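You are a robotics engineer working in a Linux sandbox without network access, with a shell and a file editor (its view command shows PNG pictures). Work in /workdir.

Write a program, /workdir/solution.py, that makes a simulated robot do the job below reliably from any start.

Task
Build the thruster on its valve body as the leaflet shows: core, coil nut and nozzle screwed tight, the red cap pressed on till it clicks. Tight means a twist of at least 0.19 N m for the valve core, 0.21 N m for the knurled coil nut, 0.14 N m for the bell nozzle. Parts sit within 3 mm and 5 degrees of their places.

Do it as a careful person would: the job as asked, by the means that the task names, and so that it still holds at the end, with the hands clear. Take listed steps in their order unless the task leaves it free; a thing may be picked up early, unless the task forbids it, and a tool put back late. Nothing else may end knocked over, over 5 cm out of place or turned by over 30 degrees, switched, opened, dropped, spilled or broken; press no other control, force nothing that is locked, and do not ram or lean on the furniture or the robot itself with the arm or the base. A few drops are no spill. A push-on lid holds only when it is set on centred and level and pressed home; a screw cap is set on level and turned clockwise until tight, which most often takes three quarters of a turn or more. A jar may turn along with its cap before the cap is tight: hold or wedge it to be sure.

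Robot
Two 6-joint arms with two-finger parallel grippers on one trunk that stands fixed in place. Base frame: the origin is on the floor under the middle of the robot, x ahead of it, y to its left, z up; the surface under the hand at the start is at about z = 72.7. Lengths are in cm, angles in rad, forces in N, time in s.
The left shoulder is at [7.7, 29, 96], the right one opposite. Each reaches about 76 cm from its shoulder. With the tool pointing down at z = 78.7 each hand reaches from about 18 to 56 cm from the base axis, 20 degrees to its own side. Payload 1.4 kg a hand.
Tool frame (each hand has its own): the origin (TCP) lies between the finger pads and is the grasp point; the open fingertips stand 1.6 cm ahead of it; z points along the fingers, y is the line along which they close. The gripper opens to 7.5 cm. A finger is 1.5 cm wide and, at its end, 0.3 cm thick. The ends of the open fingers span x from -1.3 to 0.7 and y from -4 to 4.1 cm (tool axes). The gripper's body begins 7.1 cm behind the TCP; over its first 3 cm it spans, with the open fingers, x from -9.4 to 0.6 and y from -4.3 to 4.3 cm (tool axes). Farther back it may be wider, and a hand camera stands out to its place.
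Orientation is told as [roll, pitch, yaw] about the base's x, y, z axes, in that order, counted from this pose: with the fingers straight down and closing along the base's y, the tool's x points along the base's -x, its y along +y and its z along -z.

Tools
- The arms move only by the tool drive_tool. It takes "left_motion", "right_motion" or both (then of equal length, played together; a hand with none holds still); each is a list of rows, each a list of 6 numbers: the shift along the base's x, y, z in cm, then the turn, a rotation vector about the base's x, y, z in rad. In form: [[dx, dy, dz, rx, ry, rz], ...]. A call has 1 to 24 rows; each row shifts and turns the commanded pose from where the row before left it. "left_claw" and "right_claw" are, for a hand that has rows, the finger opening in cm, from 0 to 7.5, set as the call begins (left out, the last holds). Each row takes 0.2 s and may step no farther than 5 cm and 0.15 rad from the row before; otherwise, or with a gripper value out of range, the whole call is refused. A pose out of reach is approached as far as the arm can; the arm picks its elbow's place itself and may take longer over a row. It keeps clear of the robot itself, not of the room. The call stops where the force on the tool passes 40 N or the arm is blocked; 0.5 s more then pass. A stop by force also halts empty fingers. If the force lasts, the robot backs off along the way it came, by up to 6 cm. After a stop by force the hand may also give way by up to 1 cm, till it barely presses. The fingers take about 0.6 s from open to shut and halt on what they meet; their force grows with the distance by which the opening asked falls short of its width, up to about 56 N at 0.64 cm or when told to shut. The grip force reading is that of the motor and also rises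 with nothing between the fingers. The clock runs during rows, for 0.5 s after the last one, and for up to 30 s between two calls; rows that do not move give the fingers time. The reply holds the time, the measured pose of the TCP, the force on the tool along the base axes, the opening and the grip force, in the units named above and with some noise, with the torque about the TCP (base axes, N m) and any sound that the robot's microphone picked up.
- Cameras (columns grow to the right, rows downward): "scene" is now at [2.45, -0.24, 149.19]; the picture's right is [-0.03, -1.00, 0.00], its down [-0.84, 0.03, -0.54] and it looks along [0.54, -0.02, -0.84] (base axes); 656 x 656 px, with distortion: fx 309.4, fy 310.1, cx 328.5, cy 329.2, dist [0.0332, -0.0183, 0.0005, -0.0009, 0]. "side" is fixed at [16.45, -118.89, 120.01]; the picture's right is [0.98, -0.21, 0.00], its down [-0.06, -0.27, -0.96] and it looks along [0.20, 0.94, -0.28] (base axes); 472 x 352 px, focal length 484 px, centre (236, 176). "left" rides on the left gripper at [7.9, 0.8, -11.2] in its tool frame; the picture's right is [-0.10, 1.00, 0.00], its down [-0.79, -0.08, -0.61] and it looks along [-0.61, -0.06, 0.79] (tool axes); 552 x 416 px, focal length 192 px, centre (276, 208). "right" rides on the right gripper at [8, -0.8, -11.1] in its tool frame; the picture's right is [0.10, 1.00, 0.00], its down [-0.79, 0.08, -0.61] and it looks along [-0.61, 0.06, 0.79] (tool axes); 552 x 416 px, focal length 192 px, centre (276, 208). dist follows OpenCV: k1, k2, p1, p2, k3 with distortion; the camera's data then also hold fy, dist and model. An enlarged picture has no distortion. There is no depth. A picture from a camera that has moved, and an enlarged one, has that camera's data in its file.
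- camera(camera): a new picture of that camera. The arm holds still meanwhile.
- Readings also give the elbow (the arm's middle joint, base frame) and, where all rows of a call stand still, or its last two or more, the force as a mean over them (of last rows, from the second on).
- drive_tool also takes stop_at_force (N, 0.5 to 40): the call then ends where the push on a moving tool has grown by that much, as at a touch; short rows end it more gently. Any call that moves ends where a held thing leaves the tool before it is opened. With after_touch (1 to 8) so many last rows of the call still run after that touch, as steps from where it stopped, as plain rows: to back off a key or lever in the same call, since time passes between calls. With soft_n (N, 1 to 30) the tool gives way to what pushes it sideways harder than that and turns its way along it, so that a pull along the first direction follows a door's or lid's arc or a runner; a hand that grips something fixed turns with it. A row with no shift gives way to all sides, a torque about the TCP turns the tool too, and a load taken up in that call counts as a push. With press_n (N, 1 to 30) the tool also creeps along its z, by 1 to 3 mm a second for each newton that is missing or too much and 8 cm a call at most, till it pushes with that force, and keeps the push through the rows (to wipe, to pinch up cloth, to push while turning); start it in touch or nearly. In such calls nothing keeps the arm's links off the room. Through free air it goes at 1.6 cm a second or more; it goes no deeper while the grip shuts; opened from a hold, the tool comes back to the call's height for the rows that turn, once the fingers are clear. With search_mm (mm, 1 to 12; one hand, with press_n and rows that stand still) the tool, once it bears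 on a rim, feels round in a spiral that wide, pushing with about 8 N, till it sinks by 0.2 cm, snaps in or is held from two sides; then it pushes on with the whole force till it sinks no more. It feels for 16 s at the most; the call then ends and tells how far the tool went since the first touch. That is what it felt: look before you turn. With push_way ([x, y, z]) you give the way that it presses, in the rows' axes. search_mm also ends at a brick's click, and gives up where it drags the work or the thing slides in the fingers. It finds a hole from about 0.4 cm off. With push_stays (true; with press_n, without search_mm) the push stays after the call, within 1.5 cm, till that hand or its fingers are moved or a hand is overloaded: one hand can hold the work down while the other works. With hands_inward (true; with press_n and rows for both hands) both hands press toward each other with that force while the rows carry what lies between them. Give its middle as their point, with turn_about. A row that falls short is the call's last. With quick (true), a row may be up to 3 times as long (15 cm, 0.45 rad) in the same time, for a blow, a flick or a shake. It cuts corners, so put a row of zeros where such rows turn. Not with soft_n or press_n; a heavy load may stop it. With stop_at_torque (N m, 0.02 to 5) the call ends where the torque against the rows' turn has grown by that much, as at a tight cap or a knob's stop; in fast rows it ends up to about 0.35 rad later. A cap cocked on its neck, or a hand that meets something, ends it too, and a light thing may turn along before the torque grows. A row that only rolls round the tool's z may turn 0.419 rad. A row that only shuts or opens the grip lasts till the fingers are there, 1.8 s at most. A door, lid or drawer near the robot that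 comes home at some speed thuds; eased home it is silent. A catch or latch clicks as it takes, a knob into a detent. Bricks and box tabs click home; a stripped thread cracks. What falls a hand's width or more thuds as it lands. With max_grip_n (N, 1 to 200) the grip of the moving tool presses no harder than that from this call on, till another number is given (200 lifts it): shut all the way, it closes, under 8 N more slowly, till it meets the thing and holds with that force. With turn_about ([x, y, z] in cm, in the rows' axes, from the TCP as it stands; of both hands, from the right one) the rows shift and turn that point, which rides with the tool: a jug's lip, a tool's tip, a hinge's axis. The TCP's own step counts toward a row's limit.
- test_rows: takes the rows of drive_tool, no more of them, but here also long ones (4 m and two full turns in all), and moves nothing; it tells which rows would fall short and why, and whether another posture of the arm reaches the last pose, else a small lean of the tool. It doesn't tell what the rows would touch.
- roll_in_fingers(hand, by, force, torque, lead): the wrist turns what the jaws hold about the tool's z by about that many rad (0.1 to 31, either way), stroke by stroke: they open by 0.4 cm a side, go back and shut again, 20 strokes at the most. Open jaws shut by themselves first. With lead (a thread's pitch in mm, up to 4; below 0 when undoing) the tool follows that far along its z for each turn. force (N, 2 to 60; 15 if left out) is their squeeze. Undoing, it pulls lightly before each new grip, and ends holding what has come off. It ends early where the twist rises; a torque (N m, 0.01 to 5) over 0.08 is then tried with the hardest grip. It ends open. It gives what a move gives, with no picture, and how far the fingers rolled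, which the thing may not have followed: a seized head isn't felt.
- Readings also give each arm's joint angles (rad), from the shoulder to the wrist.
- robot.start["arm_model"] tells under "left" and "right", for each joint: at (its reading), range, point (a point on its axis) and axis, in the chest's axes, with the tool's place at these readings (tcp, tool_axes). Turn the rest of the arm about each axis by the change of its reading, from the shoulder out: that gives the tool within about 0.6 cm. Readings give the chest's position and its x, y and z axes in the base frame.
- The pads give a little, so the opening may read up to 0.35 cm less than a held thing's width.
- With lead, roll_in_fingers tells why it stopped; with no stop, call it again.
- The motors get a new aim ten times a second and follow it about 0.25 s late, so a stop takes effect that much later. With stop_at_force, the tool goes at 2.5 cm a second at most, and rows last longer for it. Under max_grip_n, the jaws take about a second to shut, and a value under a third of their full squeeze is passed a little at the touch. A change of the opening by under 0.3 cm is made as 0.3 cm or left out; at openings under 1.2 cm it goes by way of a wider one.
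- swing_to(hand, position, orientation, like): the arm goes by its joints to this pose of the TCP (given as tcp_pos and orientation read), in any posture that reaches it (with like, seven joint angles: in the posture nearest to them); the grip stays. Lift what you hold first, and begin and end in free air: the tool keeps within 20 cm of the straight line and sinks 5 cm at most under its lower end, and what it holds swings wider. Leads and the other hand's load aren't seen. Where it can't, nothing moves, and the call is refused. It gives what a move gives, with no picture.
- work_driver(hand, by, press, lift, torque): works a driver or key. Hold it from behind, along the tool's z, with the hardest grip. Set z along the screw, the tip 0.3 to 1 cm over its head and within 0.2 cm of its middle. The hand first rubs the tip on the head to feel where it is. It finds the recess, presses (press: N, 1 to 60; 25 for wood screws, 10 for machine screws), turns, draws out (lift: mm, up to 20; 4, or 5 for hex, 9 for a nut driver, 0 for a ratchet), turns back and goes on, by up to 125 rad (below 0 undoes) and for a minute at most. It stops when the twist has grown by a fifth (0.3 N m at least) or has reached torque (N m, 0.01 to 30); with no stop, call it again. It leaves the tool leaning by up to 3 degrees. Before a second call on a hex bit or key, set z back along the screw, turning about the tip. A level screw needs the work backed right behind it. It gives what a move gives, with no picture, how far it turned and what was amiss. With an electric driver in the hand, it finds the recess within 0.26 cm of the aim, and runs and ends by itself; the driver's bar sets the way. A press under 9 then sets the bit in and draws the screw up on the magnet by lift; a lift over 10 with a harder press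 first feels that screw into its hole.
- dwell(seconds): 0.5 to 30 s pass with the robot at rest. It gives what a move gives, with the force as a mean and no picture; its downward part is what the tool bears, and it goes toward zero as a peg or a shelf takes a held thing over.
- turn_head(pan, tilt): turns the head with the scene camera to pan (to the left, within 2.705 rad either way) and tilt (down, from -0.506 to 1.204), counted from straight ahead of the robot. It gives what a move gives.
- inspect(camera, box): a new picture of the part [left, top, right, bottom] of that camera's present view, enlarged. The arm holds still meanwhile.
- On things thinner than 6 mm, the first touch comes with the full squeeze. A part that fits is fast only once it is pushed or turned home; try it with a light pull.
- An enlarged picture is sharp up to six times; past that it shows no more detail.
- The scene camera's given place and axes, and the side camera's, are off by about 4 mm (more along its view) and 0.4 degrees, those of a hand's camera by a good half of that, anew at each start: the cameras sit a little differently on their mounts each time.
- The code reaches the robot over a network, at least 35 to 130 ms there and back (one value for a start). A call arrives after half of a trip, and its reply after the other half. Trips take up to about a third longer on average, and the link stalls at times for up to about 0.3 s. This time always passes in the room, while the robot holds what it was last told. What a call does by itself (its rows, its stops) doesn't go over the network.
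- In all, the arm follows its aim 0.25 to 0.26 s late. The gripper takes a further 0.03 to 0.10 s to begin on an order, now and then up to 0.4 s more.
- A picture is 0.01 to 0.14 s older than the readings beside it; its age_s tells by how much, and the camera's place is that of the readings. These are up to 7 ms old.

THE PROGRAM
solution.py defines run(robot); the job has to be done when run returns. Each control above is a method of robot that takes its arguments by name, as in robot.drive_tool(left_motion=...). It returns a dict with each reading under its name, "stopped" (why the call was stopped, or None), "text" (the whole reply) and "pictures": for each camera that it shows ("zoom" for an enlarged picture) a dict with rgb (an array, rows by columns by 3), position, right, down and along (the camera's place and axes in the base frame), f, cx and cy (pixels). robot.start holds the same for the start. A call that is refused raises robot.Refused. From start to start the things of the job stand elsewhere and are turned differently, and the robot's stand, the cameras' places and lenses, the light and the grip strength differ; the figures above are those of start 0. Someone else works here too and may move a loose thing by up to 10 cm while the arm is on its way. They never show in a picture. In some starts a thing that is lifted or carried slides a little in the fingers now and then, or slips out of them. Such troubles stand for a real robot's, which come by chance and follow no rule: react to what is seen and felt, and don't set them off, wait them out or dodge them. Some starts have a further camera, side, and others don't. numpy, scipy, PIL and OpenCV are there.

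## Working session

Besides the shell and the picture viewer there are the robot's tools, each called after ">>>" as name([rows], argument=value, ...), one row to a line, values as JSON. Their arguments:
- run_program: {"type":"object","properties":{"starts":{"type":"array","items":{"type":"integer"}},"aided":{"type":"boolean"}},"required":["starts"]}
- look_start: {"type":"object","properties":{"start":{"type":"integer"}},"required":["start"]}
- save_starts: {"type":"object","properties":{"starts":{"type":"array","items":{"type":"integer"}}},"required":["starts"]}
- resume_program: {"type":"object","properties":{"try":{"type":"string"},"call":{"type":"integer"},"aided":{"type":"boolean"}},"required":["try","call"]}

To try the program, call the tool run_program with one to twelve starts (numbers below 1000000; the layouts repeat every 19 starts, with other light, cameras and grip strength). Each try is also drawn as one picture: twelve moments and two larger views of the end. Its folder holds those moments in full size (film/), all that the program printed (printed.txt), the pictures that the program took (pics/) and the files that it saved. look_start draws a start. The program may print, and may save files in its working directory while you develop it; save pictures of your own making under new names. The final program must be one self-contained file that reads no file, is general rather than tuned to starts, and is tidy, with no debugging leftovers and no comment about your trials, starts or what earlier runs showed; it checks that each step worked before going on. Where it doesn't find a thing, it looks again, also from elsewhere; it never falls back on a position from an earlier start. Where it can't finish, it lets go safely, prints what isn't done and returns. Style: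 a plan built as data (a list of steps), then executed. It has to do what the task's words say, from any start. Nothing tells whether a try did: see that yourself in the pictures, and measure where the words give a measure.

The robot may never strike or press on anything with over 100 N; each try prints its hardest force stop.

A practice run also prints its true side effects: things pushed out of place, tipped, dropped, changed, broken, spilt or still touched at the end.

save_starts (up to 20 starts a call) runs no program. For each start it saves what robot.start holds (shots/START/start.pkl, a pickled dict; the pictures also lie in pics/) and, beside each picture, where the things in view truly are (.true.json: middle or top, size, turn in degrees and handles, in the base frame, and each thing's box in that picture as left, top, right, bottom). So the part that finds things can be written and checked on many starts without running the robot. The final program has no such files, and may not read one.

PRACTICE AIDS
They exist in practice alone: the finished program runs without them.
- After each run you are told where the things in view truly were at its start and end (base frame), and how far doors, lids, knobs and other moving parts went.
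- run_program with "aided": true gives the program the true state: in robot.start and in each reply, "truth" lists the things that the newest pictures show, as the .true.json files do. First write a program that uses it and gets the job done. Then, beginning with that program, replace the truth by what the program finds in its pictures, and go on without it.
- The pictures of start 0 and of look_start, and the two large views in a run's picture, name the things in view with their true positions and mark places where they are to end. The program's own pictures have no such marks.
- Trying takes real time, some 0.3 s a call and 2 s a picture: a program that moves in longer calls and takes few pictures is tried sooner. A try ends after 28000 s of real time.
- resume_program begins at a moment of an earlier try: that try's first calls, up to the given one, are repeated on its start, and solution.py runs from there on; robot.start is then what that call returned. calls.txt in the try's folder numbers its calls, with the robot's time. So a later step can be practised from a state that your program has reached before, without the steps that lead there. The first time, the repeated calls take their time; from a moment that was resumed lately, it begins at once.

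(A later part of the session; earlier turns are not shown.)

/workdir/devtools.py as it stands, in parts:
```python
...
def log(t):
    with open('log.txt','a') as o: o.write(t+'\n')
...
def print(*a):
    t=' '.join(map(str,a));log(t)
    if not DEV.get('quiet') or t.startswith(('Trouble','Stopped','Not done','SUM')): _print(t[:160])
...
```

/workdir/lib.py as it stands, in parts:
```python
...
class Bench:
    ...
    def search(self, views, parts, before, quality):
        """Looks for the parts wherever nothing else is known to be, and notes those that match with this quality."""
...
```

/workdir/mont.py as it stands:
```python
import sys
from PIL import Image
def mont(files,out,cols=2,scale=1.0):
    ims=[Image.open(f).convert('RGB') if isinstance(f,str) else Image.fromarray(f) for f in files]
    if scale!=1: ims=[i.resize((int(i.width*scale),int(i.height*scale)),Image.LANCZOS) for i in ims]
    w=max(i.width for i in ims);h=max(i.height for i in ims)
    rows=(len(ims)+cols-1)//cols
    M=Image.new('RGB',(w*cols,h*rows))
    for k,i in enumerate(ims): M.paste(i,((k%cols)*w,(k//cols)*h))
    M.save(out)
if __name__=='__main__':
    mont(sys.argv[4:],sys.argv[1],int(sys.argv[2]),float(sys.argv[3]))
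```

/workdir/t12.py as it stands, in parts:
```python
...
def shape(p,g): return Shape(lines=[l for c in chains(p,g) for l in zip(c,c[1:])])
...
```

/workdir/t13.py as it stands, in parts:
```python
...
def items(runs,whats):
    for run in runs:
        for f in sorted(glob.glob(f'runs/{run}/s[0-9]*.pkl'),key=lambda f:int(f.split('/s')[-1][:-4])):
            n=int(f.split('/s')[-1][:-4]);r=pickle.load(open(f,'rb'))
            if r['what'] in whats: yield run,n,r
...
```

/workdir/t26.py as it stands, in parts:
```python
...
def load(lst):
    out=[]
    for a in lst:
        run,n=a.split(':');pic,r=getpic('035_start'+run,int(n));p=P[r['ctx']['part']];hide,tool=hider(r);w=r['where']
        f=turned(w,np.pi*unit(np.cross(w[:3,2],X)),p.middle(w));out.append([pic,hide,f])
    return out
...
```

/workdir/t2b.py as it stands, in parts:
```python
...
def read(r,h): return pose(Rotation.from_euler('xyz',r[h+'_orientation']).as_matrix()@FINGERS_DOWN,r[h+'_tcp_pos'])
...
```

```bash
cd /workdir && grep -n -B6 -A4 "STOP" runs/042*/log.txt | cut -c1-220 | head -80; cat t32.py; cat t22.py; cat dv.py
```

```text
runs/042_start10/log.txt-136-286@485 off after travel [-0.48 -0.82 -0.41 -0.04 0.01 0.01]
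runs/042_start10/log.txt-137-288@486 hover 0.63 [-0.46 -0.08 -0.29] 0.21 <47>
runs/042_start10/log.txt-138-  290@489 down [0.32 0.02 0.06]
runs/042_start10/log.txt-139-  292@491 at part [-0.02 0.08 0.05]
runs/042_start10/log.txt-140-295@494 hold 3.69 [0.67 0.67 0.68] [-0.14 0.02 0.39] 1.67 <48>
runs/042_start10/log.txt-141-295@494 HELD nozzle 79.68 T [32.4, -9.1, 77.9] y-146.0 t80
runs/042_start10/log.txt:142:   STOP 296 stopped in row 16 (right hand): the arm was blocked; the commanded pose is now the measured one
runs/042_start10/log.txt-143-296@498 DROP nozzle [-1.68 -0.39 23.21] 8.06 row 15 21 0.48
runs/042_start10/log.txt-144-   SOUND 297 thud, thud
runs/042_start10/log.txt-145-304@514 PLATE nozzle [49.5, -1.6, 74.3] y-168.0 t80 <49>
runs/042_start10/log.txt-146-307@518 SEEN nozzle [48.6 -1.5 74.4] t80 0.54 T [49.5, -1.6, 74.3] y-168.0 t80
--
runs/042_start11/log.txt-66-161@290 SEEN coil [39.2 19.2 74.1] t0 0.66 T [39.7, 18.9, 74.1] y-36.0 t0
runs/042_start11/log.txt-67-161@290 survey [0.00 0.66 0.75 0.68 0.89 0.50 0.65]
runs/042_start11/log.txt-68-161@290 grasp coil left 0.53  False
runs/042_start11/log.txt-69-164@302 hover 0.80 [-0.30 -0.10 -0.21] 0.82 <30>
runs/042_start11/log.txt-70-  166@305 down [-0.16 -0.03 -0.06]
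runs/042_start11/log.txt-71-  167@306 at part [-0.05 0.02 0.05]
runs/042_start11/log.txt:72:   STOP 169 stopped in row 4 (left hand): the held thing left the tool; the commanded pose is now the measured one
runs/042_start11/log.txt-73-trouble the coil is not in the hand
runs/042_start11/log.txt-74-175@320 SEEN coil [39.7 19.8 74.1] t0 0.69 T [40.2, 19.5, 74.1] y-35.0 t0
runs/042_start11/log.txt-75-175@320 survey [0.00 0.69 0.76 0.69 0.89 0.49 0.64]
runs/042_start11/log.txt-76-175@320 grasp coil left 0.53  False
--
runs/042_start11/log.txt-218-530@931 SEEN coil [55.4 24.4 74.1] t0 0.74 T [55.8, 24.2, 74.1] y-122.0 t180
runs/042_start11/log.txt-219-530@931 survey [0.00 0.74 0.00 0.00 0.88 0.62 0.70]
runs/042_start11/log.txt-220-530@931 grasp coil left 0.48  False
runs/042_start11/log.txt-221-533@938 hover 0.79 [-0.10 0.06 -0.12] 0.78 <67>
runs/042_start11/log.txt-222-  535@941 down [-0.00 0.06 0.07]
runs/042_start11/log.txt-223-  535@941 at part [0.00 -0.06 -0.07]
runs/042_start11/log.txt:224:   STOP 537 stopped in row 4 (left hand): the held thing left the tool; the commanded pose is now the measured one
runs/042_start11/log.txt-225-trouble the coil is not in the hand
runs/042_start11/log.txt-226-543@954 SEEN coil [55.4 24.9 74.1] t0 0.74 T [55.8, 24.7, 74.1] y-124.0 t180
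runs/042_start11/log.txt-227-543@954 survey [0.00 0.74 0.00 0.00 0.88 0.63 0.70]
runs/042_start11/log.txt-228-543@954 grasp coil left 0.48  False
--
runs/042_start15/log.txt-96-173@279 grasp cap left 0.90  False
runs/042_start15/log.txt-97-175@284 hover 0.67 [-0.29 0.51 -0.03] 0.37 <37>
runs/042_start15/log.txt-98-  177@287 down [-0.09 -0.10 -0.16]
runs/042_start15/log.txt-99-  180@290 at part [0.01 -0.06 0.02]
runs/042_start15/log.txt-100-183@292 hold 4.45 [0.64 0.67 0.67] [0.17 -0.00 1.28] 1.05 <38>
runs/042_start15/log.txt-101-183@292 HELD cap 1.75 T [49.1, 45.3, 76.9] y-72.0 t0
runs/042_start15/log.txt:102:   STOP 184 stopped in row 10 (left hand): the held thing left the tool; the commanded pose is now the measured one
runs/042_start15/log.txt-103-184@296 DROP cap [1.47 15.94 17.88] 5.97 row 14 20 0.40
runs/042_start15/log.txt-104-192@311 PLATE cap [57.8, 31.1, 73.5] y-88.0 t0 <39>
runs/042_start15/log.txt-105-195@316 SEEN cap [56.9 30.7 73.5] t0 0.77 T [57.8, 31.1, 73.5] y-88.0 t0
runs/042_start15/log.txt-106-195@316 survey [0.77 0.00 0.59 0.81 0.91 0.56 0.63]
runs/042_start15/log.txt-107-195@316 grasp cap left 0.87  False
runs/042_start15/log.txt-108-197@322 hover 0.74 [0.10 0.51 -0.15] 0.44 <40>
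runs/042_start15/log.txt-109-  199@325 down [-0.12 -0.21 -0.10]
runs/042_start15/log.txt-110-  201@326 at part [0.01 0.01 0.05]
runs/042_start15/log.txt:111:   STOP 203 stopped in row 4 (left hand): the held thing left the tool; the commanded pose is now the measured one
runs/042_start15/log.txt-112-trouble the cap is not in the hand
runs/042_start15/log.txt-113-208@336 SEEN cap [56.7 30.7 73.5] t0 0.78 T [57.6, 31.2, 73.5] y-91.0 t0
runs/042_start15/log.txt-114-208@336 survey [0.78 0.00 0.59 0.81 0.90 0.56 0.63]
runs/042_start15/log.txt-115-208@336 grasp cap left 0.87  False
--
runs/042_start15/log.txt-146-315@492 SEEN valve core [40.8 10.5 74.3] t106 0.56 T [41.5, 10.6, 74.3] y24.0 t106
runs/042_start15/log.txt-147-315@492 survey [0.51 0.00 0.45 0.00 0.89 0.56 0.63]
runs/042_start15/log.txt-148-315@492 grasp valve core left 10.42 via False
runs/042_start15/log.txt-149-317@499 hover 0.62 [-0.29 -0.07 0.01] 0.22 <47>
runs/042_start15/log.txt-150-  319@502 down [-0.05 0.13 -0.07]
runs/042_start15/log.txt-151-  320@503 at part [-0.07 0.03 0.05]
runs/042_start15/log.txt:152:   STOP 322 stopped in row 4 (left hand): the held thing left the tool; the commanded pose is now the measured one
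runs/042_start15/log.txt-153-trouble the valve core is not in the hand
runs/042_start15/log.txt-154-327@514 SEEN valve core [42.  10.8 74.3] t106 0.53 T [42.7, 10.9, 74.3] y27.0 t106
runs/042_start15/log.txt-155-327@514 survey [0.51 0.00 0.44 0.00 0.90 0.53 0.64]
runs/042_start15/log.txt-156-327@514 grasp valve core left 10.43 via False
--
runs/042_start15/log.txt-320-691@1133 survey [0.48 0.00 0.43 0.00 0.50 0.57 0.67]
runs/042_start15/log.txt-321-691@1133 grasp nozzle left 8.03 via False
runs/042_start15/log.txt-322-693@1140 hover 0.76 [-0.09 0.21 -0.25] 0.19 <87>
runs/042_start15/log.txt-323-  695@1143 down [0.08 0.29 0.01]
runs/042_start15/log.txt-324-  696@1144 at part [0.03 0.08 0.01]
runs/042_start15/log.txt-325-699@1147 hold 3.64 [0.69 0.68 0.69] [-0.32 0.01 0.32] 0.20 <88>
runs/042_start15/log.txt:326:   STOP 700 stopped in row 10 (left hand): the held thing left the tool; the commanded pose is now the measured one
runs/042_start15/log.txt-327-trouble the arm was stopped on its way: stopped in row 10 (left hand): the held thing left the tool; the commanded pose is now the measured one
runs/042_start15/log.txt-328-705@1157 SEEN nozzle [44.5 21.2 74.4] t80 0.60 T [45.4, 21.5, 74.3] y125.0 t80
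runs/042_start15/log.txt-329-705@1157 survey [0.51 0.00 0.43 0.00 0.56 0.58 0.60]
runs/042_start15/log.txt-330-705@1157 grasp nozzle left 8.78 via False
from t22 import *
ims=[]
for f in sys.argv[1:]:
    b,r=bench('runs/037_start%s.pkl'%f);part=P[r['part']]
    t=r['truth'][TN[part.name]];print(f,part.name,t['centre'],t['yaw'],t['tilt'],'body',b.body[:2,3],'leaf',b.leaflet[:2,3],heading(b.leaflet[:3,0])/DEG,{p.name:p.middle(x)[:2].round(1).tolist() for p,x in b.loose.items()})
    for s in r['shots']:
        pic=mk(s);px=pic.pixels(apply(inverse(pic.pose),np.array(t['centre'])))
        if (px>0).all() and (px<pic.size).all():
            im=draw(pic,[(p.shape,inverse(pic.pose)@x) for p,x in b.loose.items()]);im=np.pad(im,((120,120),(120,120),(0,0)));u,v=px.astype(int)+120
            ims.append(cv2.resize(im[v-120:v+120,u-120:u+120],None,fx=2,fy=2));break
mont(ims,'v/a.png',3,1)
from dv import *
import lib,os
from multiprocessing import Pool
lib.note=lambda *a,**k:None
np.set_printoptions(suppress=True,precision=1,linewidth=250)
TN={'filter':'sintered gas filter','valve core':'valve core','coil':'solenoid coil','shield':'coil shield','coil nut':'knurled coil nut','nozzle':'bell nozzle','cap':'nozzle dust cap'}
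P={p.name:p for p in PARTS}
def mk(r):
    j=dict(rgb=cv2.imdecode(r['png'],1),f=r['f'],cx=r['c'][0],cy=r['c'][1],right=X,down=Y,along=Z,position=[0,0,0]);return Picture(j,r['pose'])
def bench(f,before=True):
    r=pickle.load(open(f,'rb'));b=object.__new__(Bench);it=iter(r['shots'])
    class E:
        def picture(s,*a): return mk(next(it))
    b.eye=E();b.body,b.leaflet,b.mounted,b.scores=r['body'],r['leaflet'],{},{}
    b.loose={P[k]:v for k,v in r['before'].items()} if before else {}
    b.survey();return b,r
def one(f):
    t0=time.time();b,r=bench(f,BEFORE);out=[]
    for p in PARTS:
        t=r['truth'][TN[p.name]];x=b.loose.get(p)
        if x is None: out.append((f,p.name,b.scores[p].quality,None,None,t));continue
        out.append((f,p.name,b.scores[p].quality,apply(x,p.height/2*Z)-t['centre'],tilt_of(x)/DEG,t))
    return out
BEFORE=len(sys.argv)<3
if __name__=='__main__':
    fs=sorted(glob.glob('runs/%s/survey[0-9]*.pkl'%sys.argv[1]),key=lambda f:(f.split('/')[1],int(os.path.basename(f)[6:-4])))
    with Pool(4) as p: R=sum(p.map(one,fs),[])
    last={}
    for f,n,q,e,tl,t in R:
        bad=e is None or np.linalg.norm(e)>1.3 or q<0.5 or (abs(tl-t['tilt'])>12 and n!='filter')
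        key=(f.split('/')[1],n)
        if bad and last.get(key)!=t['centre']: print(f[9:-4],n,'%.2f'%q,e,tl and round(tl),t['centre'],t['yaw'],t['tilt']);last[key]=t['centre']
    for n in P: print(n,'q',np.percentile([x[2] for x in R if x[1]==n],[0,5,50]).round(2)*100,end=' ')
    print(len(fs))
from lib import *
import pickle, time, sys
from mont import mont
def draw(pic,items,s=1,crop=None):
    im=cv2.resize(pic.rgb,None,fx=s,fy=s,interpolation=cv2.INTER_CUBIC).copy()
    allp=[]
    for k,(shape,where,*cov) in enumerate(items):
        _,px,_=pic.outline(shape,where,*cov);allp.append(px)
        col=[(255,0,255),(0,255,0),(255,128,0),(0,255,255)][k%4]
        for u,v in px*s: cv2.circle(im,(int((u-.5)*16),int((v-.5)*16)),14,col,-1,cv2.LINE_AA,4)
    if crop is not None:
        p=np.vstack(allp);lo=np.maximum((p.min(0)-crop)*s,0).astype(int);hi=((p.max(0)+crop)*s).astype(int)
        im=im[lo[1]:hi[1],lo[0]:hi[0]]
    return im
import json,glob
from PIL import Image
def getpic(run,n):
    d=glob.glob('runs/'+run)[0];r=pickle.load(open(f'{d}/s{n:02d}.pkl','rb'))
    j=dict(rgb=cv2.imdecode(r['png'],1),f=r['f'],cx=r['c'][0],cy=r['c'][1],right=X,down=Y,along=Z,position=[0,0,0])
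    return Picture(j,r['pose']),r
def hider(r):
    side,tool,gap=min(r['tools'],key=lambda t:np.linalg.norm(t[1][:3,3]-r['pose'][:3,3]))
    class A: pass
    a=A();a.tool=tool;a.gap=gap
    return lambda p: Arm.hides(a,p),tool
def bright(pic,g=.55):
    pic.rgb=(255*(pic.rgb/255.)**g).astype(np.uint8);return pic
```

```bash
cd /workdir && for s in 0 15 18 5; do echo == $s; awk '/DROP shield/{f=1} f{print} /STUCK shield/{if(f)exit}' runs/042_start$s/log.txt | grep -v "^  [0-9]" | cut -c1-200 | tail -22; done
```

```text
== 0
47@77 DROP shield [0.29 -6.31 17.24] 1.46 row 10 16 0.44
   SOUND 48 thud
55@90 PLATE shield [56.9, -17.9, 73.6] y-135.0 t180 <21>
58@95 SEEN shield [ 57.5 -17.6  73.6] t180 0.76 T [56.9, -17.9, 73.6] y-135.0 t180
58@95 survey [0.74 0.68 0.76 0.83 0.85 0.59 0.67]
58@95 grasp shield right 9.89 via False
60@102 hover 0.71 [-0.06 -0.13 -0.31] 0.67 <22>
67@110 hold 4.73 [0.38 0.53 0.55] [-0.11 -0.06 1.27] 1.07 <23>
77@133 SEEN shield [ 32.8 -17.3  75.1] t90 0.67 T [32.3, -17.7, 75.1] y30.0 t90
77@133 survey [0.73 0.69 0.67 0.83 0.86 0.58 0.68]
77@133 grasp shield right 1.00  False
79@137 hover 0.83 [-0.33 -0.19 -0.34] 0.86 <24>
trouble the shield lies the other way round
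84@143 SEEN shield [ 32.8 -17.3  75.1] t90 0.61 T [32.3, -17.7, 75.1] y30.0 t90
84@143 survey [0.74 0.70 0.61 0.83 0.88 0.59 0.67]
84@143 grasp shield right 0.98  False
87@151 hover 0.84 [-0.20 -0.11 -0.12] 0.85 <25>
trouble the shield lies the other way round
89@153 STUCK shield [32.3, -17.7, 75.1] y30.0 t90
== 15
46@71 DROP shield [-0.20 -2.05 21.46] 1.74 row 7 13 0.62
   SOUND 47 thud
54@82 PLATE shield [36.3, -10.9, 73.6] y-53.0 t180 <21>
57@87 SEEN shield [ 35.5 -10.9  73.6] t0 0.75 T [36.3, -10.9, 73.6] y-53.0 t180
57@87 survey [0.75 0.75 0.75 0.81 0.91 0.57 0.58]
57@87 grasp shield left 0.83  False
60@94 hover 0.68 [-0.12 -0.54 0.37] 0.65 <22>
trouble the shield lies the other way round
65@101 SEEN shield [ 35.6 -10.8  73.6] t180 0.83 T [36.3, -10.9, 73.6] y-53.0 t180
65@101 survey [0.75 0.75 0.83 0.81 0.90 0.57 0.57]
65@101 grasp shield left 9.89 via False
68@110 hover 0.66 [-0.22 -0.45 0.35] 0.65 <23>
74@116 hold 4.68 [0.59 0.50 0.61] [0.20 -0.00 1.14] 1.17 <24>
84@137 SEEN shield [32.7 17.8 75.1] t90 0.66 T [33.3, 18.0, 75.1] y151.0 t90
84@137 survey [0.75 0.76 0.66 0.81 0.90 0.56 0.57]
84@137 grasp shield left 1.04  False
86@141 hover 0.81 [-0.76 0.05 -0.12] 0.86 <25>
trouble the shield lies the other way round
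88@143 STUCK shield [33.3, 18.0, 75.1] y151.0 t90
== 18
50@84 DROP shield [-3.92 -6.50 15.67] 1.19 row 8 14 0.50
   SOUND 51 thud
58@97 PLATE shield [35.1, -20.7, 73.6] y-70.0 t180 <21>
62@104 SEEN shield [ 34.5 -22.   73.6] t0 0.70 T [35.1, -20.7, 73.6] y-70.0 t180
62@104 survey [0.73 0.78 0.70 0.83 0.91 0.52 0.58]
62@104 grasp shield right 0.92  False
64@115 hover 0.59 [-0.38 0.07 -0.38] 0.65 <22>
trouble the shield lies the other way round
70@125 SEEN shield [ 34.5 -22.   73.6] t180 0.81 T [35.1, -20.7, 73.6] y-70.0 t180
70@125 survey [0.73 0.78 0.81 0.83 0.91 0.53 0.58]
70@125 grasp shield right 9.97 via False
72@136 hover 0.69 [-0.37 0.10 -0.41] 0.60 <23>
80@144 hold 4.71 [0.43 0.48 0.46] [0.05 0.01 1.44] 0.25 <24>
89@161 SEEN shield [ 33.2 -26.8  75.1] t90 0.70 T [33.9, -25.5, 75.1] y-180.0 t90
89@161 survey [0.73 0.78 0.70 0.83 0.91 0.53 0.57]
89@161 grasp shield right 1.05  False
91@171 hover 0.67 [-0.40 -0.15 -0.28] 0.75 <25>
trouble the shield lies the other way round
93@173 STUCK shield [33.9, -25.5, 75.1] y-180.0 t90
== 5
235@418 DROP shield [0.97 -1.48 17.86] 0.38 row 10 14 0.43
   SOUND 236 thud
243@431 PLATE shield [41.4, -37.8, 73.6] y178.0 t180 <46>
246@435 SEEN shield [ 41.3 -38.5  73.6] t180 0.62 T [41.4, -37.8, 73.6] y178.0 t180
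246@435 survey [0.71 0.78 0.62 0.55 0.91 0.39 0.64]
246@435 grasp shield right 9.98 via False
248@446 hover 0.60 [-0.20 0.50 -0.17] 0.68 <47>
256@455 hold 4.62 [0.73 0.56 0.74] [0.39 0.02 1.11] 0.45 <48>
265@471 SEEN shield [ 39.3 -27.2  75.1] t90 0.74 T [39.4, -26.6, 75.1] y-1.0 t90
265@471 survey [0.70 0.78 0.74 0.55 0.91 0.36 0.65]
265@471 grasp shield right 1.07  False
267@481 hover 0.72 [-0.36 -0.15 -0.11] 0.78 <49>
trouble the shield lies the other way round
273@491 SEEN shield [ 39.3 -27.2  75.1] t90 0.66 T [39.4, -26.6, 75.1] y-1.0 t90
273@491 survey [0.70 0.77 0.66 0.55 0.91 0.37 0.65]
273@491 grasp shield right 0.97  False
275@499 hover 0.84 [-0.49 0.18 -0.28] 0.88 <50>
trouble the shield lies the other way round
277@502 STUCK shield [39.4, -26.6, 75.1] y-1.0 t90
```

```bash
cd /workdir && for s in 2 17 18; do echo == $s; grep -n -B7 -A3 "STOP.*force" runs/042_start$s/log.txt | cut -c1-220; done; for s in 12 2; do echo == $s; awk '/DROP cap/{f=1} f{print} /STUCK cap/{if(f)exit}' runs/042_start$s/log.txt | grep -v "^  [0-9]" | cut -c1-200 | tail -18; done
```

```text
== 2
62-121@230 hover 0.81 [-0.17 0.28 0.09] 0.45 <30>
63-  123@232 down [-0.10 -0.04 0.01]
64-  124@234 at part [0.01 -0.03 -0.03]
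65-127@236 hold 2.86 [0.71 0.71 0.71] [0.13 0.00 1.19] 0.52 <31>
66-127@236 HELD coil nut 0.50 T [31.9, 5.8, 76.5] y112.0 t1
67-128@240 DROP coil nut [-3.15 -0.10 16.51] 0.26 row 11 15 0.40
68-   SOUND 129 thud
69:   STOP 132 stopped in row 2 (right hand): the force on the tool passed its limit at 40 N (the readings are from after the stop); the commanded pose is now the measured one
70-136@252 PLATE coil nut [34.2, 6.3, 73.4] y73.0 t180 <32>
71-139@256 SEEN valve core [ 25.8 -28.9  74.8] t90 0.51 T [25.6, -29.0, 74.8] y-158.0 t90
72-139@256 survey [0.73 0.72 0.86 0.84 0.78 0.51 0.56]
== 17
176-381@720 hover 0.70 [-0.45 0.17 -0.60] 0.23 <57>
177-  383@724 down [-0.35 0.05 -0.09]
178-  385@726 at part [-0.06 0.01 -0.01]
179-388@728 hold 3.65 [0.73 0.74 0.74] [-0.16 -0.00 0.25] 0.49 <58>
180-388@728 HELD nozzle 79.28 T [30.2, 8.7, 77.9] y-155.0 t80
181-389@733 DROP nozzle [-4.12 0.84 20.29] 26.67 row 16 25 0.48
182-   SOUND 390 thud
183:   STOP 391 stopped in row 24 (left hand): the force on the tool passed its limit at 40 N (the readings are from after the stop); the commanded pose is now the measured one
184-trouble the arm was stopped on its way: stopped in row 24 (left hand): the force on the tool passed its limit at 40 N (the readings are from after the stop); the commanded pose is now the measured one
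185-392@741 off after travel [-15.74 1.30 1.21 -0.15 -1.12 -0.16]
186-402@749 off after travel [-23.34 40.47 23.21 0.94 0.98 0.53]
== 18
207-423@785 survey [0.67 0.79 0.63 0.77 0.78 0.57 0.64]
208-423@785 grasp filter left 11.84 via False
209-426@794 hover 0.92 [-0.01 -0.19 0.25] 0.91 <69>
210-  428@798 down [0.33 -0.19 0.29]
211-  431@800 at part [-0.11 0.15 -0.09]
212-434@803 hold 1.89 [0.86 0.87 0.87] [0.37 0.00 1.24] 0.53 <70>
213-435@809 off after travel [-4.52 2.85 3.05 0.15 0.25 -0.00]
214:   STOP 438 stopped in row 6 (left hand): the force on the tool passed its limit at 41 N (the readings are from after the stop); the commanded pose is now the measured one
215-442@824 off after travel [-0.60 -0.05 0.82 -0.02 0.02 -0.00]
216-445@825 SEEN filter [35.4  6.6 74. ] t0 0.82 T [35.9, 8.0, 74.0] y-52.0 t180
217-445@825 survey [0.67 0.79 0.63 0.82 0.74 0.57 0.64]
== 12
   SOUND 372 thud
379@694 PLATE cap [28.5, 19.2, 73.5] y-44.0 t180 <67>
382@698 SEEN cap [30.9 -6.6 73.5] t0 0.73 T [28.5, 19.2, 73.5] y-44.0 t180
382@698 survey [0.73 0.73 0.42 0.00 0.85 0.57 0.59]
382@698 grasp cap left 0.94  False
384@704 hover 0.62 [-0.23 0.18 0.84] 0.58 <68>
trouble the cap lies the other way round
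390@714 SEEN cap [30.8 -6.6 73.5] t180 0.55 T [28.5, 19.2, 73.5] y-44.0 t180
390@714 survey [0.55 0.73 0.39 0.44 0.85 0.57 0.59]
390@714 grasp cap left 12.97 via False
392@722 hover 0.59 [-0.18 0.29 0.70] 0.46 <69>
398@729 hold 4.62 [0.32 0.56 0.56] [0.43 0.02 1.34] 0.59 <70>
407@748 SEEN cap [28.4 19.5 73.5] t0 0.66 T [28.5, 19.3, 73.5] y-44.0 t180
407@748 survey [0.66 0.73 0.71 0.45 0.85 0.59 0.59]
407@748 grasp cap left 1.14  False
409@754 hover 0.51 [-0.38 -0.25 -0.16] 0.76 <71>
trouble the cap lies the other way round
411@756 STUCK cap [28.5, 19.3, 73.5] y-44.0 t180
== 2
   SOUND 228 thud
235@441 PLATE cap [54.5, 18.2, 73.5] y-43.0 t180 <45>
238@445 SEEN cap [55.1 18.5 73.5] t0 0.72 T [54.5, 18.2, 73.5] y-43.0 t180
238@445 survey [0.72 0.72 0.86 0.84 0.80 0.55 0.54]
238@445 grasp cap left 0.86  False
241@458 hover 0.47 [-0.28 0.16 -0.28] 0.74 <46>
trouble the cap lies the other way round
247@468 SEEN cap [55.1 18.4 73.5] t180 0.72 T [54.5, 18.2, 73.5] y-43.0 t180
247@468 survey [0.72 0.73 0.86 0.84 0.80 0.56 0.55]
247@468 grasp cap left 13.11 via False
250@478 hover 0.72 [-0.24 0.13 -0.32] 0.58 <47>
255@484 hold 4.45 [0.67 0.68 0.69] [0.23 -0.00 1.32] 0.20 <48>
264@500 SEEN cap [48.  24.  73.5] t0 0.65 T [47.4, 23.7, 73.5] y138.0 t180
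264@500 survey [0.65 0.72 0.86 0.84 0.80 0.54 0.54]
264@500 grasp cap left 0.88  False
267@515 hover 0.54 [-0.24 -0.47 -0.63] 0.75 <49>
trouble the cap lies the other way round
269@517 STUCK cap [47.4, 23.7, 73.5] y138.0 t180
```

```bash
cd /workdir && export OMP_NUM_THREADS=1 OPENBLAS_NUM_THREADS=1 && cat sv.py && python sv.py 042_start0 1 4 22 23 24 25 && cp v/a.png v/b.png && python sv.py 042_start2 1 4 46 47 48 49 && python - <<'E'
import cv2,numpy as np
a,b=cv2.imread('/workdir/v/b.png'),cv2.imread('/workdir/v/a.png')
w=max(a.shape[1],b.shape[1]);p=lambda x:np.pad(x,((0,0),(0,w-x.shape[1]),(0,0)))
cv2.imwrite('/workdir/v/a.png',cv2.resize(np.vstack([p(a),p(b)]),None,fx=.8,fy=.8))
E
grep -h -c "left the tool" runs/0{29,31,33,34,37,41,42}*/log.txt | tr '\n' ' '
```

```text
import sys,cv2,glob
from mont import mont
d=glob.glob('runs/'+sys.argv[1])[0];sc=float(sys.argv[2]);cols=int(sys.argv[3])
ims=[]
for n in sys.argv[4:]:
    f=f'{d}/s{int(n):02d}.jpg' if not n.startswith('p') else glob.glob(f'{d}/pics/{int(n[1:]):03d}_*.png')[0]
    im=cv2.imread(f)[...,::-1].copy();cv2.putText(im,n,(5,25),0,.9,(255,255,0),2);ims.append(im)
mont(ims,'v/a.png',cols,sc)
0 0 0 0 0 3 0 6 0 0 0 0 0 0 0 1 0 2 0 0 0 0 0 0 3 0 0 0 0 0 0 2 0 2 0 2 0 0 8 0 0 0 2 0 5 0 0 0 0 0 0 0 
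```

View /workdir/v/a.png

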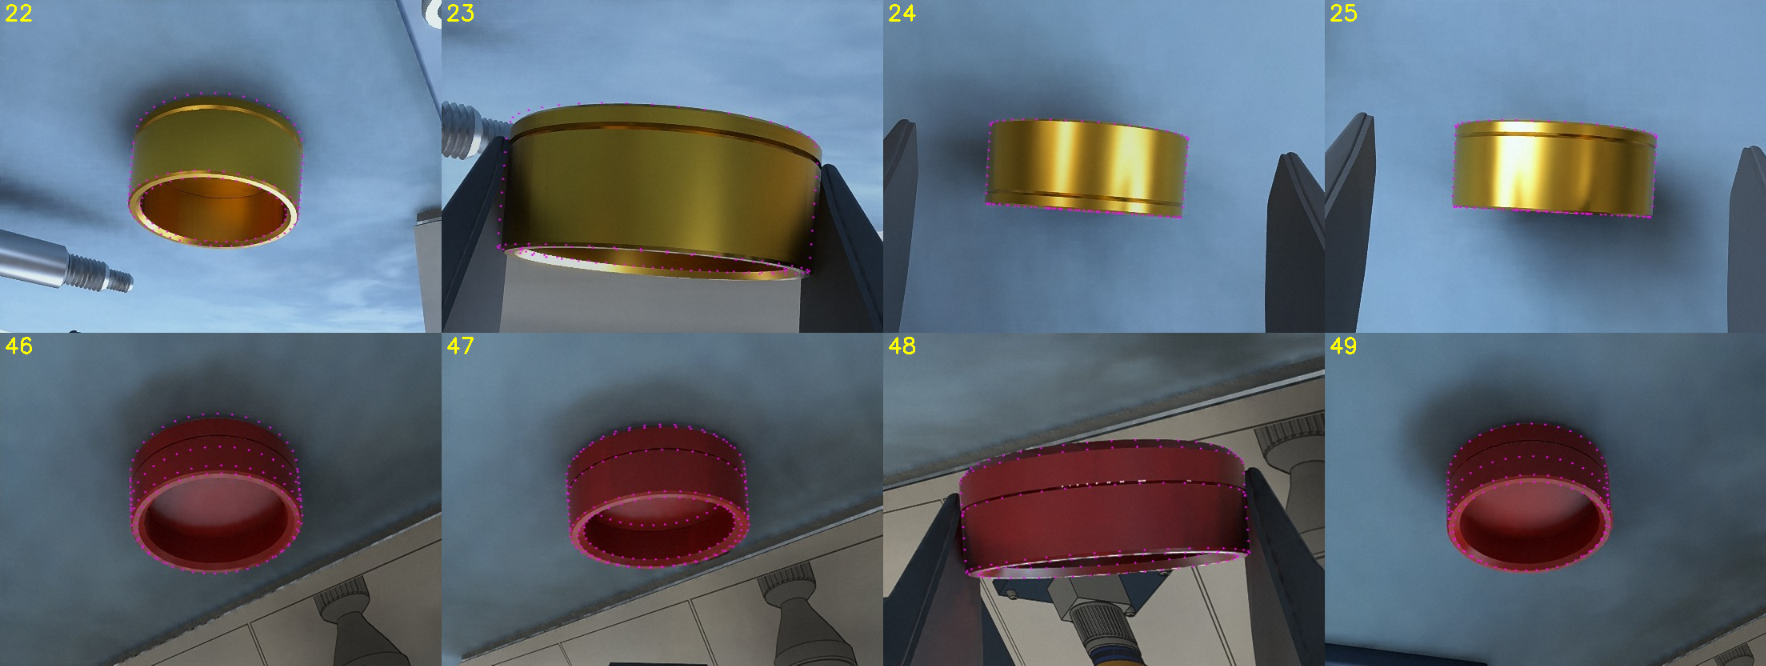

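```bash
cd /workdir && export OMP_NUM_THREADS=1 OPENBLAS_NUM_THREADS=1 && cat > an18.py <<'E'
import glob,pickle,re,numpy as np,os
def loadall(f):
    out=[]
    with open(f,'rb') as o:
        while True:
            try: out.append(pickle.load(o))
            except EOFError: return out
for run in sorted(glob.glob('runs/0[234]*')):
    if not os.path.exists(run+'/log.txt') or not os.path.exists(run+'/drives.pkl'): continue
    T=open(run+'/log.txt').read()
    if 'left the tool' not in T: continue
    D=loadall(run+'/drives.pkl');L=T.split('\n')
    body=re.search(r'fixtures .*\[(.*)\]',T);body=np.array(body[1].split(),float) if body else np.zeros(2)
    for d in D:
        n,k,r=d[:3]
        if r['stopped'] and 'left the tool' in r['stopped']:
            side='left' if 'left_motion' in k else 'right'
            i=[j for j,l in enumerate(L) if l.startswith('   STOP %d '%n)][0]
            part=[re.search(r'grasp (.+?) (left|right)',l)[1] for l in L[:i] if ' grasp ' in l][-1:]
            nxt=[l for l in L[i:i+12] if 'SEEN' in l or 'survey' in l][:1]
            p=np.array(r[side+'_tcp_pos'])
            print(run[5:],n,part,re.search(r'row (\d+)',r['stopped'])[1],'/',len(k[side+'_motion']),'h %.1f'%(p[2]-72.7),'d %.0f'%np.linalg.norm(p[:2]-body),'grip',k.get('max_grip_n'),[x[-42:] for x in nxt if 'SEEN' in x])
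E
python an18.py
```

```text
028_start1 506 ['nozzle'] 5 / 5 h 18.2 d 1 grip None []Traceback (most recent call last):
  File "/workdir/an18.py", line 18, in <module>
    i=[j for j,l in enumerate(L) if l.startswith('   STOP %d '%n)][0]
      ~~~~~~~~~~~~~~~~~~~~~~~~~~~~~~~~~~~~~~~~~~~~~~~~~~~~~~~~~~~~^^^
IndexError: list index out of range
```

```bash
cd /workdir && export OMP_NUM_THREADS=1 OPENBLAS_NUM_THREADS=1 && sed -i "s/i=\[j for j,l in enumerate(L) if l.startswith('   STOP %d '%n)\]\[0\]/i=([j for j,l in enumerate(L) if l.startswith('   STOP %d '%n)]+[0])[0]/" an18.py && python an18.py | grep -v "\[\] [0-9]" | cut -c1-150
```

```text
028_start1 506 ['nozzle'] 5 / 5 h 18.2 d 1 grip None []
028_start1 564 ['nozzle'] 1 / 7 h 17.3 d 1 grip None []
031_start32 363 ['coil'] 4 / 4 h 5.1 d 18 grip None []
031_start32 761 ['nozzle'] 7 / 10 h 13.4 d 3 grip None []
031_start32 774 ['nozzle'] 6 / 10 h 13.7 d 3 grip None []
031_start34 609 ['nozzle'] 8 / 9 h 15.6 d 3 grip None []
031_start34 656 ['nozzle'] 8 / 10 h 15.4 d 3 grip None []
031_start34 668 ['nozzle'] 7 / 10 h 15.7 d 3 grip None []
031_start34 681 ['nozzle'] 6 / 10 h 15.7 d 3 grip None []
031_start34 695 ['nozzle'] 8 / 10 h 15.6 d 3 grip None []
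031_start34 712 ['nozzle'] 6 / 9 h 15.9 d 3 grip None []
034_start44 550 ['cap'] 4 / 4 h 5.0 d 29 grip None []
034_start46 78 ['valve core'] 8 / 14 h 14.0 d 36 grip None []
035_start4 497 ['filter'] 4 / 4 h 5.9 d 23 grip None [' ] t0 0.83 T [42.5, 25.6, 74.0] y-160.0 t0']
035_start4 547 ['shield'] 5 / 5 h 5.2 d 18 grip None ['.6] t0 0.86 T [51.4, -9.8, 73.6] y165.0 t0']
037_start4 62 ['valve core'] 4 / 4 h 6.8 d 18 grip None ['8] t90 0.57 T [39.8, 3.4, 74.8] y158.0 t90']
037_start4 255 ['coil'] 4 / 4 h 5.2 d 13 grip None ['1] t0 0.79 T [51.7, 20.9, 74.1] y-161.0 t0']
037_start4 365 ['filter'] 4 / 4 h 5.9 d 12 grip None ['] t90 0.75 T [44.3, 11.6, 73.7] y-39.0 t90']
041_start103 46 ['filter'] 13 / 15 h 11.5 d 0 grip None []
041_start105 217 ['coil'] 6 / 22 h 7.0 d 29 grip None []
041_start107 198 ['coil'] 1 / 14 h 6.4 d 32 grip None []
041_start110 45 ['filter'] 7 / 14 h 11.6 d 14 grip None []
041_start110 58 ['coil'] 4 / 21 h 16.9 d 19 grip None []
041_start110 89 ['filter'] 8 / 21 h 7.6 d 22 grip None []
041_start110 116 ['filter'] 15 / 23 h 10.6 d 8 grip None []
042_start11 169 ['coil'] 4 / 4 h 6.3 d 19 grip None ['.1] t0 0.69 T [40.2, 19.5, 74.1] y-35.0 t0']
042_start11 537 ['coil'] 4 / 4 h 6.8 d 21 grip None [' t0 0.74 T [55.8, 24.7, 74.1] y-124.0 t180']
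042_start15 184 ['cap'] 10 / 14 h 19.4 d 16 grip None ['.5] t0 0.77 T [57.8, 31.1, 73.5] y-88.0 t0']
042_start15 203 ['cap'] 4 / 4 h 5.3 d 23 grip None ['.5] t0 0.78 T [57.6, 31.2, 73.5] y-91.0 t0']
042_start15 322 ['valve core'] 4 / 4 h 7.1 d 15 grip None [' t106 0.53 T [42.7, 10.9, 74.3] y27.0 t106']
042_start15 700 ['nozzle'] 10 / 19 h 8.9 d 24 grip None ['] t80 0.60 T [45.4, 21.5, 74.3] y125.0 t80']
```

```bash
cd /workdir && export OMP_NUM_THREADS=1 OPENBLAS_NUM_THREADS=1 && grep -c "off after travel" runs/04[12]*/log.txt | tr '\n' ' ' | sed 's/runs\///g;s/\/log.txt//g'; echo; grep -h "off after travel" runs/041*/log.txt | head -30; cat > an19.py <<'E'
from lib import *
import sys,glob,pickle
from an18 import loadall
np.set_printoptions(suppress=True,precision=2,linewidth=220)
run=glob.glob('runs/'+sys.argv[1])[0];a,b=int(sys.argv[2]),int(sys.argv[3])
print([l for l in open(run+'/log.txt') if 'fixtures' in l])
for d in loadall(run+'/drives.pkl'):
    n,k,r=d[:3]
    if a<=n<=b:
        s='left' if 'left_motion' in k else 'right';m=np.array(k[s+'_motion'])
        print(n,s,len(m),'sum',m.sum(0),'->',np.array(r[s+'_tcp_pos']),np.array(r[s+'_orientation']),'J',np.array(r[s+'_joint angles']),'F',r[s+'_ft_force'],r['time_s'],(r['stopped'] or '')[:50])
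        if r['text_'] if 'text_' in r else 0: pass
E
sed -i 's/^for run in sorted/if __name__=="__main__":\n  pass\nfor run in [] if __name__!="__main__" else sorted/' an18.py
python an19.py 042_start17 389 403; python an19.py 042_start18 433 443;  python an19.py 042_start2 128 134; python an19.py 042_start10 294 298
```

```text
041_start100:0 041_start101:2 041_start102:1 041_start103:0 041_start104:1 041_start105:0 041_start106:0 041_start107:1 041_start108:1 041_start109:2 041_start110:1 041_start111:1 042_start0:8 042_start10:2 042_start11:0 042_start12:2 042_start15:3 042_start17:6 042_start18:8 042_start2:0 042_start3:1 042_start5:0 042_start7:2 042_start8:5 
12@26 off after travel [0.16 -0.17 1.03 -0.01 -0.03 -0.02]
468@814 off after travel [1.91 -1.13 1.26 0.07 0.05 -0.07]
276@430 off after travel [1.78 1.00 0.32 0.00 -0.10 -0.04]
12@24 off after travel [0.07 -0.37 0.96 -0.01 -0.03 -0.01]
38@74 off after travel [0.64 0.66 -0.45 0.01 -0.01 -0.00]
112@177 off after travel [-0.77 -0.32 -1.03 -0.02 0.01 -0.00]
258@407 off after travel [0.36 0.36 -0.98 0.00 -0.01 -0.01]
269@421 off after travel [-0.99 0.77 0.33 0.01 -0.01 0.03]
569@1024 off after travel [-1.22 0.38 0.25 -0.02 0.04 -0.01]
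37@68 off after travel [-0.62 -0.74 -0.75 -0.03 0.01 0.00]
['6@7 fixtures 0.80 0.88 [51.45 3.99]\n']
389 left 17 sum [18.12 -6.   13.17  0.6  -1.28 -1.24] -> [47.44  4.67 94.28] [-0.54 -0.49  0.12] J [0.43 0.39 0.   1.65 0.42 1.34 0.49] F [-2.6, 1.4, -0.7] 732.7 
390 left 4 sum [ 1.96 -0.26  2.65  0.15 -0.18 -0.17] -> [49.49  4.45 96.7 ] [-0.34 -0.68 -0.17] J [0.46 0.41 0.   1.51 0.48 1.43 0.23] F [-3.0, 1.5, -1.1] 734.0 
391 left 24 sum [-20.55   6.73 -28.38  -1.     0.71  -0.07] -> [43.62 10.18 76.97] [-1.41 -0.23  0.62] J [ 0.14  1.12  0.    2.33 -1.65  0.81  1.18] F [3.7, 0.1, 13.2] 739.8 stopped in row 24 (left hand): the force on the to
392 left 16 sum [-15.99   1.27 -21.64  -0.03   0.6   -0.12] -> [44.72  9.96 77.82] [-1.42 -0.29  0.61] J [ 0.14  1.1   0.    2.29 -1.62  0.8   1.14] F [-4.9, 2.0, 5.5] 740.6 
393 left 24 sum [-17.13   1.32 -22.34  -0.02   0.67  -0.07] -> [44.72  9.96 77.82] [-1.42 -0.29  0.61] J [ 0.14  1.1   0.    2.29 -1.62  0.8   1.14] F [-4.9, 2.2, 4.5] 741.4 
394 left 1 sum [ 0.   -0.01 -0.07 -0.    0.    0.  ] -> [44.72  9.95 77.82] [-1.42 -0.29  0.61] J [ 0.14  1.1   0.    2.29 -1.62  0.8   1.14] F [-4.2, 0.9, 5.0] 742.2 
395 left 24 sum [-16.33   1.4  -21.57   0.01   0.63  -0.07] -> [44.73  9.95 77.81] [-1.42 -0.29  0.61] J [ 0.14  1.1   0.    2.29 -1.62  0.8   1.14] F [-4.3, 2.1, 4.6] 742.9 
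396 left 7 sum [-0.56 -0.12 -3.05 -0.04  0.01 -0.  ] -> [44.73  9.94 77.81] [-1.42 -0.29  0.61] J [ 0.14  1.09  0.    2.29 -1.62  0.8   1.14] F [-4.9, 1.6, 5.4] 743.7 
397 left 24 sum [-13.05   1.23 -16.9    0.04   0.54  -0.05] -> [44.73  9.94 77.81] [-1.42 -0.29  0.61] J [ 0.14  1.09  0.    2.29 -1.62  0.8   1.14] F [-5.0, 1.9, 4.9] 744.5 
398 left 20 sum [-3.7   0.03 -8.84 -0.07  0.08 -0.02] -> [44.74  9.93 77.81] [-1.42 -0.29  0.61] J [ 0.14  1.09  0.    2.29 -1.62  0.8   1.14] F [-4.5, 1.9, 5.0] 745.2 
399 left 1 sum [-0.12  0.02 -0.1   0.    0.01  0.  ] -> [44.74  9.93 77.81] [-1.42 -0.29  0.61] J [ 0.14  1.09  0.    2.29 -1.62  0.8   1.14] F [-3.9, 1.7, 6.5] 746.0 
400 left 11 sum [16.44 -1.31 31.16  0.04 -0.59  0.1 ] -> [44.74  9.92 77.81] [-1.42 -0.29  0.61] J [ 0.14  1.09  0.    2.29 -1.62  0.8   1.14] F [-4.7, 1.6, 5.4] 746.7 
401 left 24 sum [-21.64  41.99  22.35   0.72   0.93   0.96] -> [44.75  9.92 77.81] [-1.42 -0.29  0.61] J [ 0.14  1.09  0.    2.29 -1.62  0.8   1.14] F [-3.7, 1.4, 4.9] 747.8 
402 left 1 sum [ 0.47 -0.02 -0.01 -0.   -0.   -0.  ] -> [44.75  9.91 77.81] [-1.42 -0.29  0.61] J [ 0.14  1.09  0.    2.29 -1.62  0.8   1.14] F [-4.7, 1.0, 4.8] 748.6 
403 left 24 sum [-10.41  20.46  12.25   0.48   0.45   0.29] -> [44.76  9.91 77.81] [-1.42 -0.29  0.61] J [ 0.14  1.09  0.    2.29 -1.62  0.8   1.13] F [-3.6, 2.5, 4.3] 749.4 
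['6@7 fixtures 0.80 0.85 [51.46 -2.47]\n']
433 left 4 sum [ 0.07 -0.15  5.9  -0.01 -0.    0.  ] -> [ 37.54 -15.36  78.64] [ 0.12 -0.87 -0.47] J [1.1  0.89 0.   1.52 0.03 2.15 0.47] F [0.5, -1.3, -2.9] 803.1 
435 left 22 sum [-0.23 23.65 -7.07  0.5   1.26  0.16] -> [38.23  7.05 75.87] [-0.11  0.4  -0.5 ] J [0.56 1.38 0.   0.61 1.54 1.44 0.06] F [-1.2, 0.8, 6.1] 808.7 
436 left 7 sum [-0.12  0.1   1.67  0.   -0.   -0.01] -> [36.78  7.67 75.88] [-0.12  0.47 -0.49] J [0.56 1.39 0.   0.65 1.57 1.43 0.06] F [5.1, -3.6, 3.2] 810.7 
437 left 6 sum [-0.2   0.7  -5.56  0.03  0.   -0.02] -> [37.42  7.37 74.61] [-0.12  0.46 -0.5 ] J [0.56 1.46 0.   0.54 1.59 1.43 0.05] F [-3.2, 2.5, 16.6] 812.5 
438 left 8 sum [-1.16  0.96 -3.89  0.03  0.03 -0.01] -> [36.88  7.63 74.65] [-0.13  0.48 -0.5 ] J [0.56 1.45 0.   0.58 1.59 1.42 0.04] F [5.2, -3.5, 2.5] 814.2 stopped in row 6 (left hand): the force on the too
439 left 1 sum [ 0.25 -0.15 -1.42 -0.01 -0.02 -0.  ] -> [36.79  7.32 74.66] [-0.15  0.48 -0.5 ] J [0.56 1.45 0.   0.58 1.59 1.4  0.05] F [1.8, -2.4, 4.5] 815.4 
440 left 5 sum [ 2.48 -1.61  5.59 -0.08 -0.12  0.  ] -> [39.08  6.   77.14] [-0.15  0.35 -0.5 ] J [0.55 1.37 0.   0.58 1.54 1.4  0.05] F [1.7, -1.1, -0.1] 817.0 
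441 left 24 sum [-17.82  46.11  20.87   0.17  -0.43   1.32] -> [ 21.9   51.62 100.13] [ 0.03 -0.23  0.78] J [-0.92 -0.06  0.    1.79  1.18  1.57 -0.13] F [-1.1, 0.2, 1.2] 822.8 
442 left 2 sum [ 0.53 -0.02 -0.54  0.   -0.   -0.  ] -> [22.52 51.63 99.54] [ 0.03 -0.24  0.79] J [-0.9  -0.05  0.    1.8   1.16  1.58 -0.11] F [0.2, 1.5, 1.5] 823.7 
443 left 3 sum [-0.97 -0.84  1.22 -0.07  0.01 -0.03] -> [21.81 50.92 99.75] [ 0.02 -0.18  0.78] J [-0.9  -0.04  0.    1.78  1.22  1.57 -0.12] F [-1.2, -1.1, -1.8] 824.9 
['6@7 fixtures 0.82 0.84 [47.44 4.14]\n']
128 right 12 sum [12.47 -2.08 11.54  0.02 -0.02 -0.9 ] -> [43.37  3.75 90.68] [ 0.   -0.71  0.68] J [0.74 0.47 0.   1.64 0.32 1.61 0.05] F [-2.5, -1.1, 0.2] 239.9 
129 right 3 sum [ 1.45 -0.78 -1.27 -0.04  0.04  0.  ] -> [45.53  3.91 90.39] [ 0.   -0.71  0.68] J [0.71 0.54 0.   1.55 0.34 1.59 0.02] F [-1.8, -2.2, -1.0] 241.0 
130 right 9 sum [-14.52   2.4  -12.14   0.01  -0.03  -0.12] -> [31.31  6.3  78.76] [ 0.01 -0.71  0.59] J [ 1.03  0.54  0.    2.09 -0.16  1.85  0.35] F [1.0, 0.4, 1.4] 243.4 
131 right 4 sum [ 0.71 -0.6  -3.04  0.    0.01 -0.02] -> [31.56  6.04 75.67] [ 0.01 -0.71  0.58] J [ 1.03  0.64  0.    2.11 -0.27  1.85  0.35] F [0.2, -0.5, 1.0] 244.8 
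132 right 2 sum [ 0.67  1.15 -0.52  0.02 -0.01  0.  ] -> [31.44  6.   74.78] [ 0.01 -0.71  0.58] J [ 1.03  0.66  0.    2.11 -0.29  1.85  0.35] F [-2.8, -2.7, 3.7] 246.3 stopped in row 2 (right hand): the force on the to
133 right 1 sum [-0.02 -0.03 -0.01 -0.    0.    0.  ] -> [31.43  6.   74.8 ] [ 0.01 -0.71  0.58] J [ 1.03  0.66  0.    2.11 -0.29  1.85  0.35] F [-1.8, -0.8, 2.4] 247.0 
134 right 5 sum [ 0.22  0.36  6.33  0.01 -0.01  0.  ] -> [31.21  5.63 79.79] [ 0.   -0.7   0.59] J [ 1.03  0.5   0.    2.1  -0.11  1.85  0.35] F [-0.6, -0.1, -2.1] 248.6 
['6@7 fixtures 0.69 0.75 [51.26 8.97]\n']
294 right 4 sum [ 1.09  1.74  5.71  0.07 -0.05 -0.  ] -> [30.48 -4.98 78.84] [-0.08  0.47  2.04] J [ 1.09  0.79  0.    1.69  0.87  2.   -0.93] F [-0.4, -0.8, -2.6] 493.9 
296 right 16 sum [19.28 14.47 22.17  1.49 -0.28 -0.94] -> [49.48  9.77 98.3 ] [-0.12 -0.87  0.86] J [ 0.76  0.66  0.    1.15  0.46  1.62 -0.07] F [0.6, -0.1, 0.0] 498.5 stopped in row 16 (right hand): the arm was blocke
297 right 5 sum [ 1.58  0.28  2.12  0.19 -0.03 -0.03] -> [50.84  9.62 98.88] [ 0.01 -0.98  0.72] J [0.72 0.61 0.   1.26 0.29 1.56 0.  ] F [1.8, 2.8, 0.1] 500.2 
298 right 19 sum [-20.7  -15.86 -22.33  -1.64   0.44   1.01] -> [30.88 -4.98 78.73] [-0.05  0.48  2.02] J [ 1.07  0.84  0.    1.61  0.94  1.99 -0.9 ] F [0.0, -0.9, 0.6] 504.6 
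```

```bash
cd /workdir && ls runs/042_start17 | grep -v "^s[0-9]\|survey" ; grep -n "^39[1-4]\b" runs/042_start17/calls.txt | cut -c1-600; python - <<'E'
import sys;sys.path.insert(0,'.')
from an18 import loadall
for d in loadall('runs/042_start17/drives.pkl'):
    if d[0] in (392,400): print({k:v for k,v in d[2].items() if 'right' not in k and 'chest' not in k})
E
tail -5 runs/042_start17/log.txt; tail -12 runs/042_start17/printed.txt | cut -c1-400
```

```text
calls.txt
drives.pkl
film
film.png
log.txt
pics
printed.txt
solution.py
391:391 739.8 s drive_tool
392:392 740.6 s drive_tool
393:393 741.4 s drive_tool
394:394 742.2 s drive_tool
{'stopped': None, 'time_s': 740.6, 'left_tcp_pos': [44.72, 9.96, 77.82], 'left_orientation': [-1.422, -0.288, 0.611], 'left_ft_force': [-4.9, 2.0, 5.5], 'left_torque': [0.46, 0.33, 0.21], 'left_finger_gap': 5.5, 'left_grasp_force': 0.1, 'left_joint angles': [0.14, 1.096, 0.0, 2.295, -1.623, 0.803, 1.141], 'left_elbow': [31.18, 26.39, 108.11], 'left hand out of reach, approached as far as the arm can': 'row 1 (row 1: joint 4 at its end (1 is at the shoulder); short by 0.6 cm and 0.087 rad)', "left joints allow a turn about the tool's z of": [0.0, 0.0], 'head pan, tilt': [0.026, 1.201], 'stops so far': '1, the hardest at 40 N'}
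{'stopped': None, 'time_s': 746.7, 'left_tcp_pos': [44.74, 9.92, 77.81], 'left_orientation': [-1.422, -0.293, 0.608], 'left_ft_force': [-4.7, 1.6, 5.4], 'left_torque': [0.42, 0.31, 0.19], 'left_finger_gap': 5.5, 'left_grasp_force': 0.0, 'left_joint angles': [0.141, 1.094, 0.0, 2.295, -1.62, 0.803, 1.136], 'left_elbow': [31.18, 26.39, 108.11], 'left hand out of reach, approached as far as the arm can': 'row 1 (row 1: joint 4 at its end (1 is at the shoulder); short by 4.7 cm and 0.087 rad)', "left joints allow a turn about the tool's z of": [0.0, 0.0], 'head pan, tilt': [0.026, 1.201], 'stops so far': '1, the hardest at 40 N'}
trouble the filter is not to be seen on the table
623@1186 SEEN filter none 0.00 T [59.3, -7.5, 74.3] y19.0 t90
623@1186 survey [0.69 0.00 0.74 0.00 0.35 0.34 0.34]
trouble the filter is not to be seen on the table
643@1226 STUCK filter [59.3, -7.5, 74.3] y19.0 t90
```

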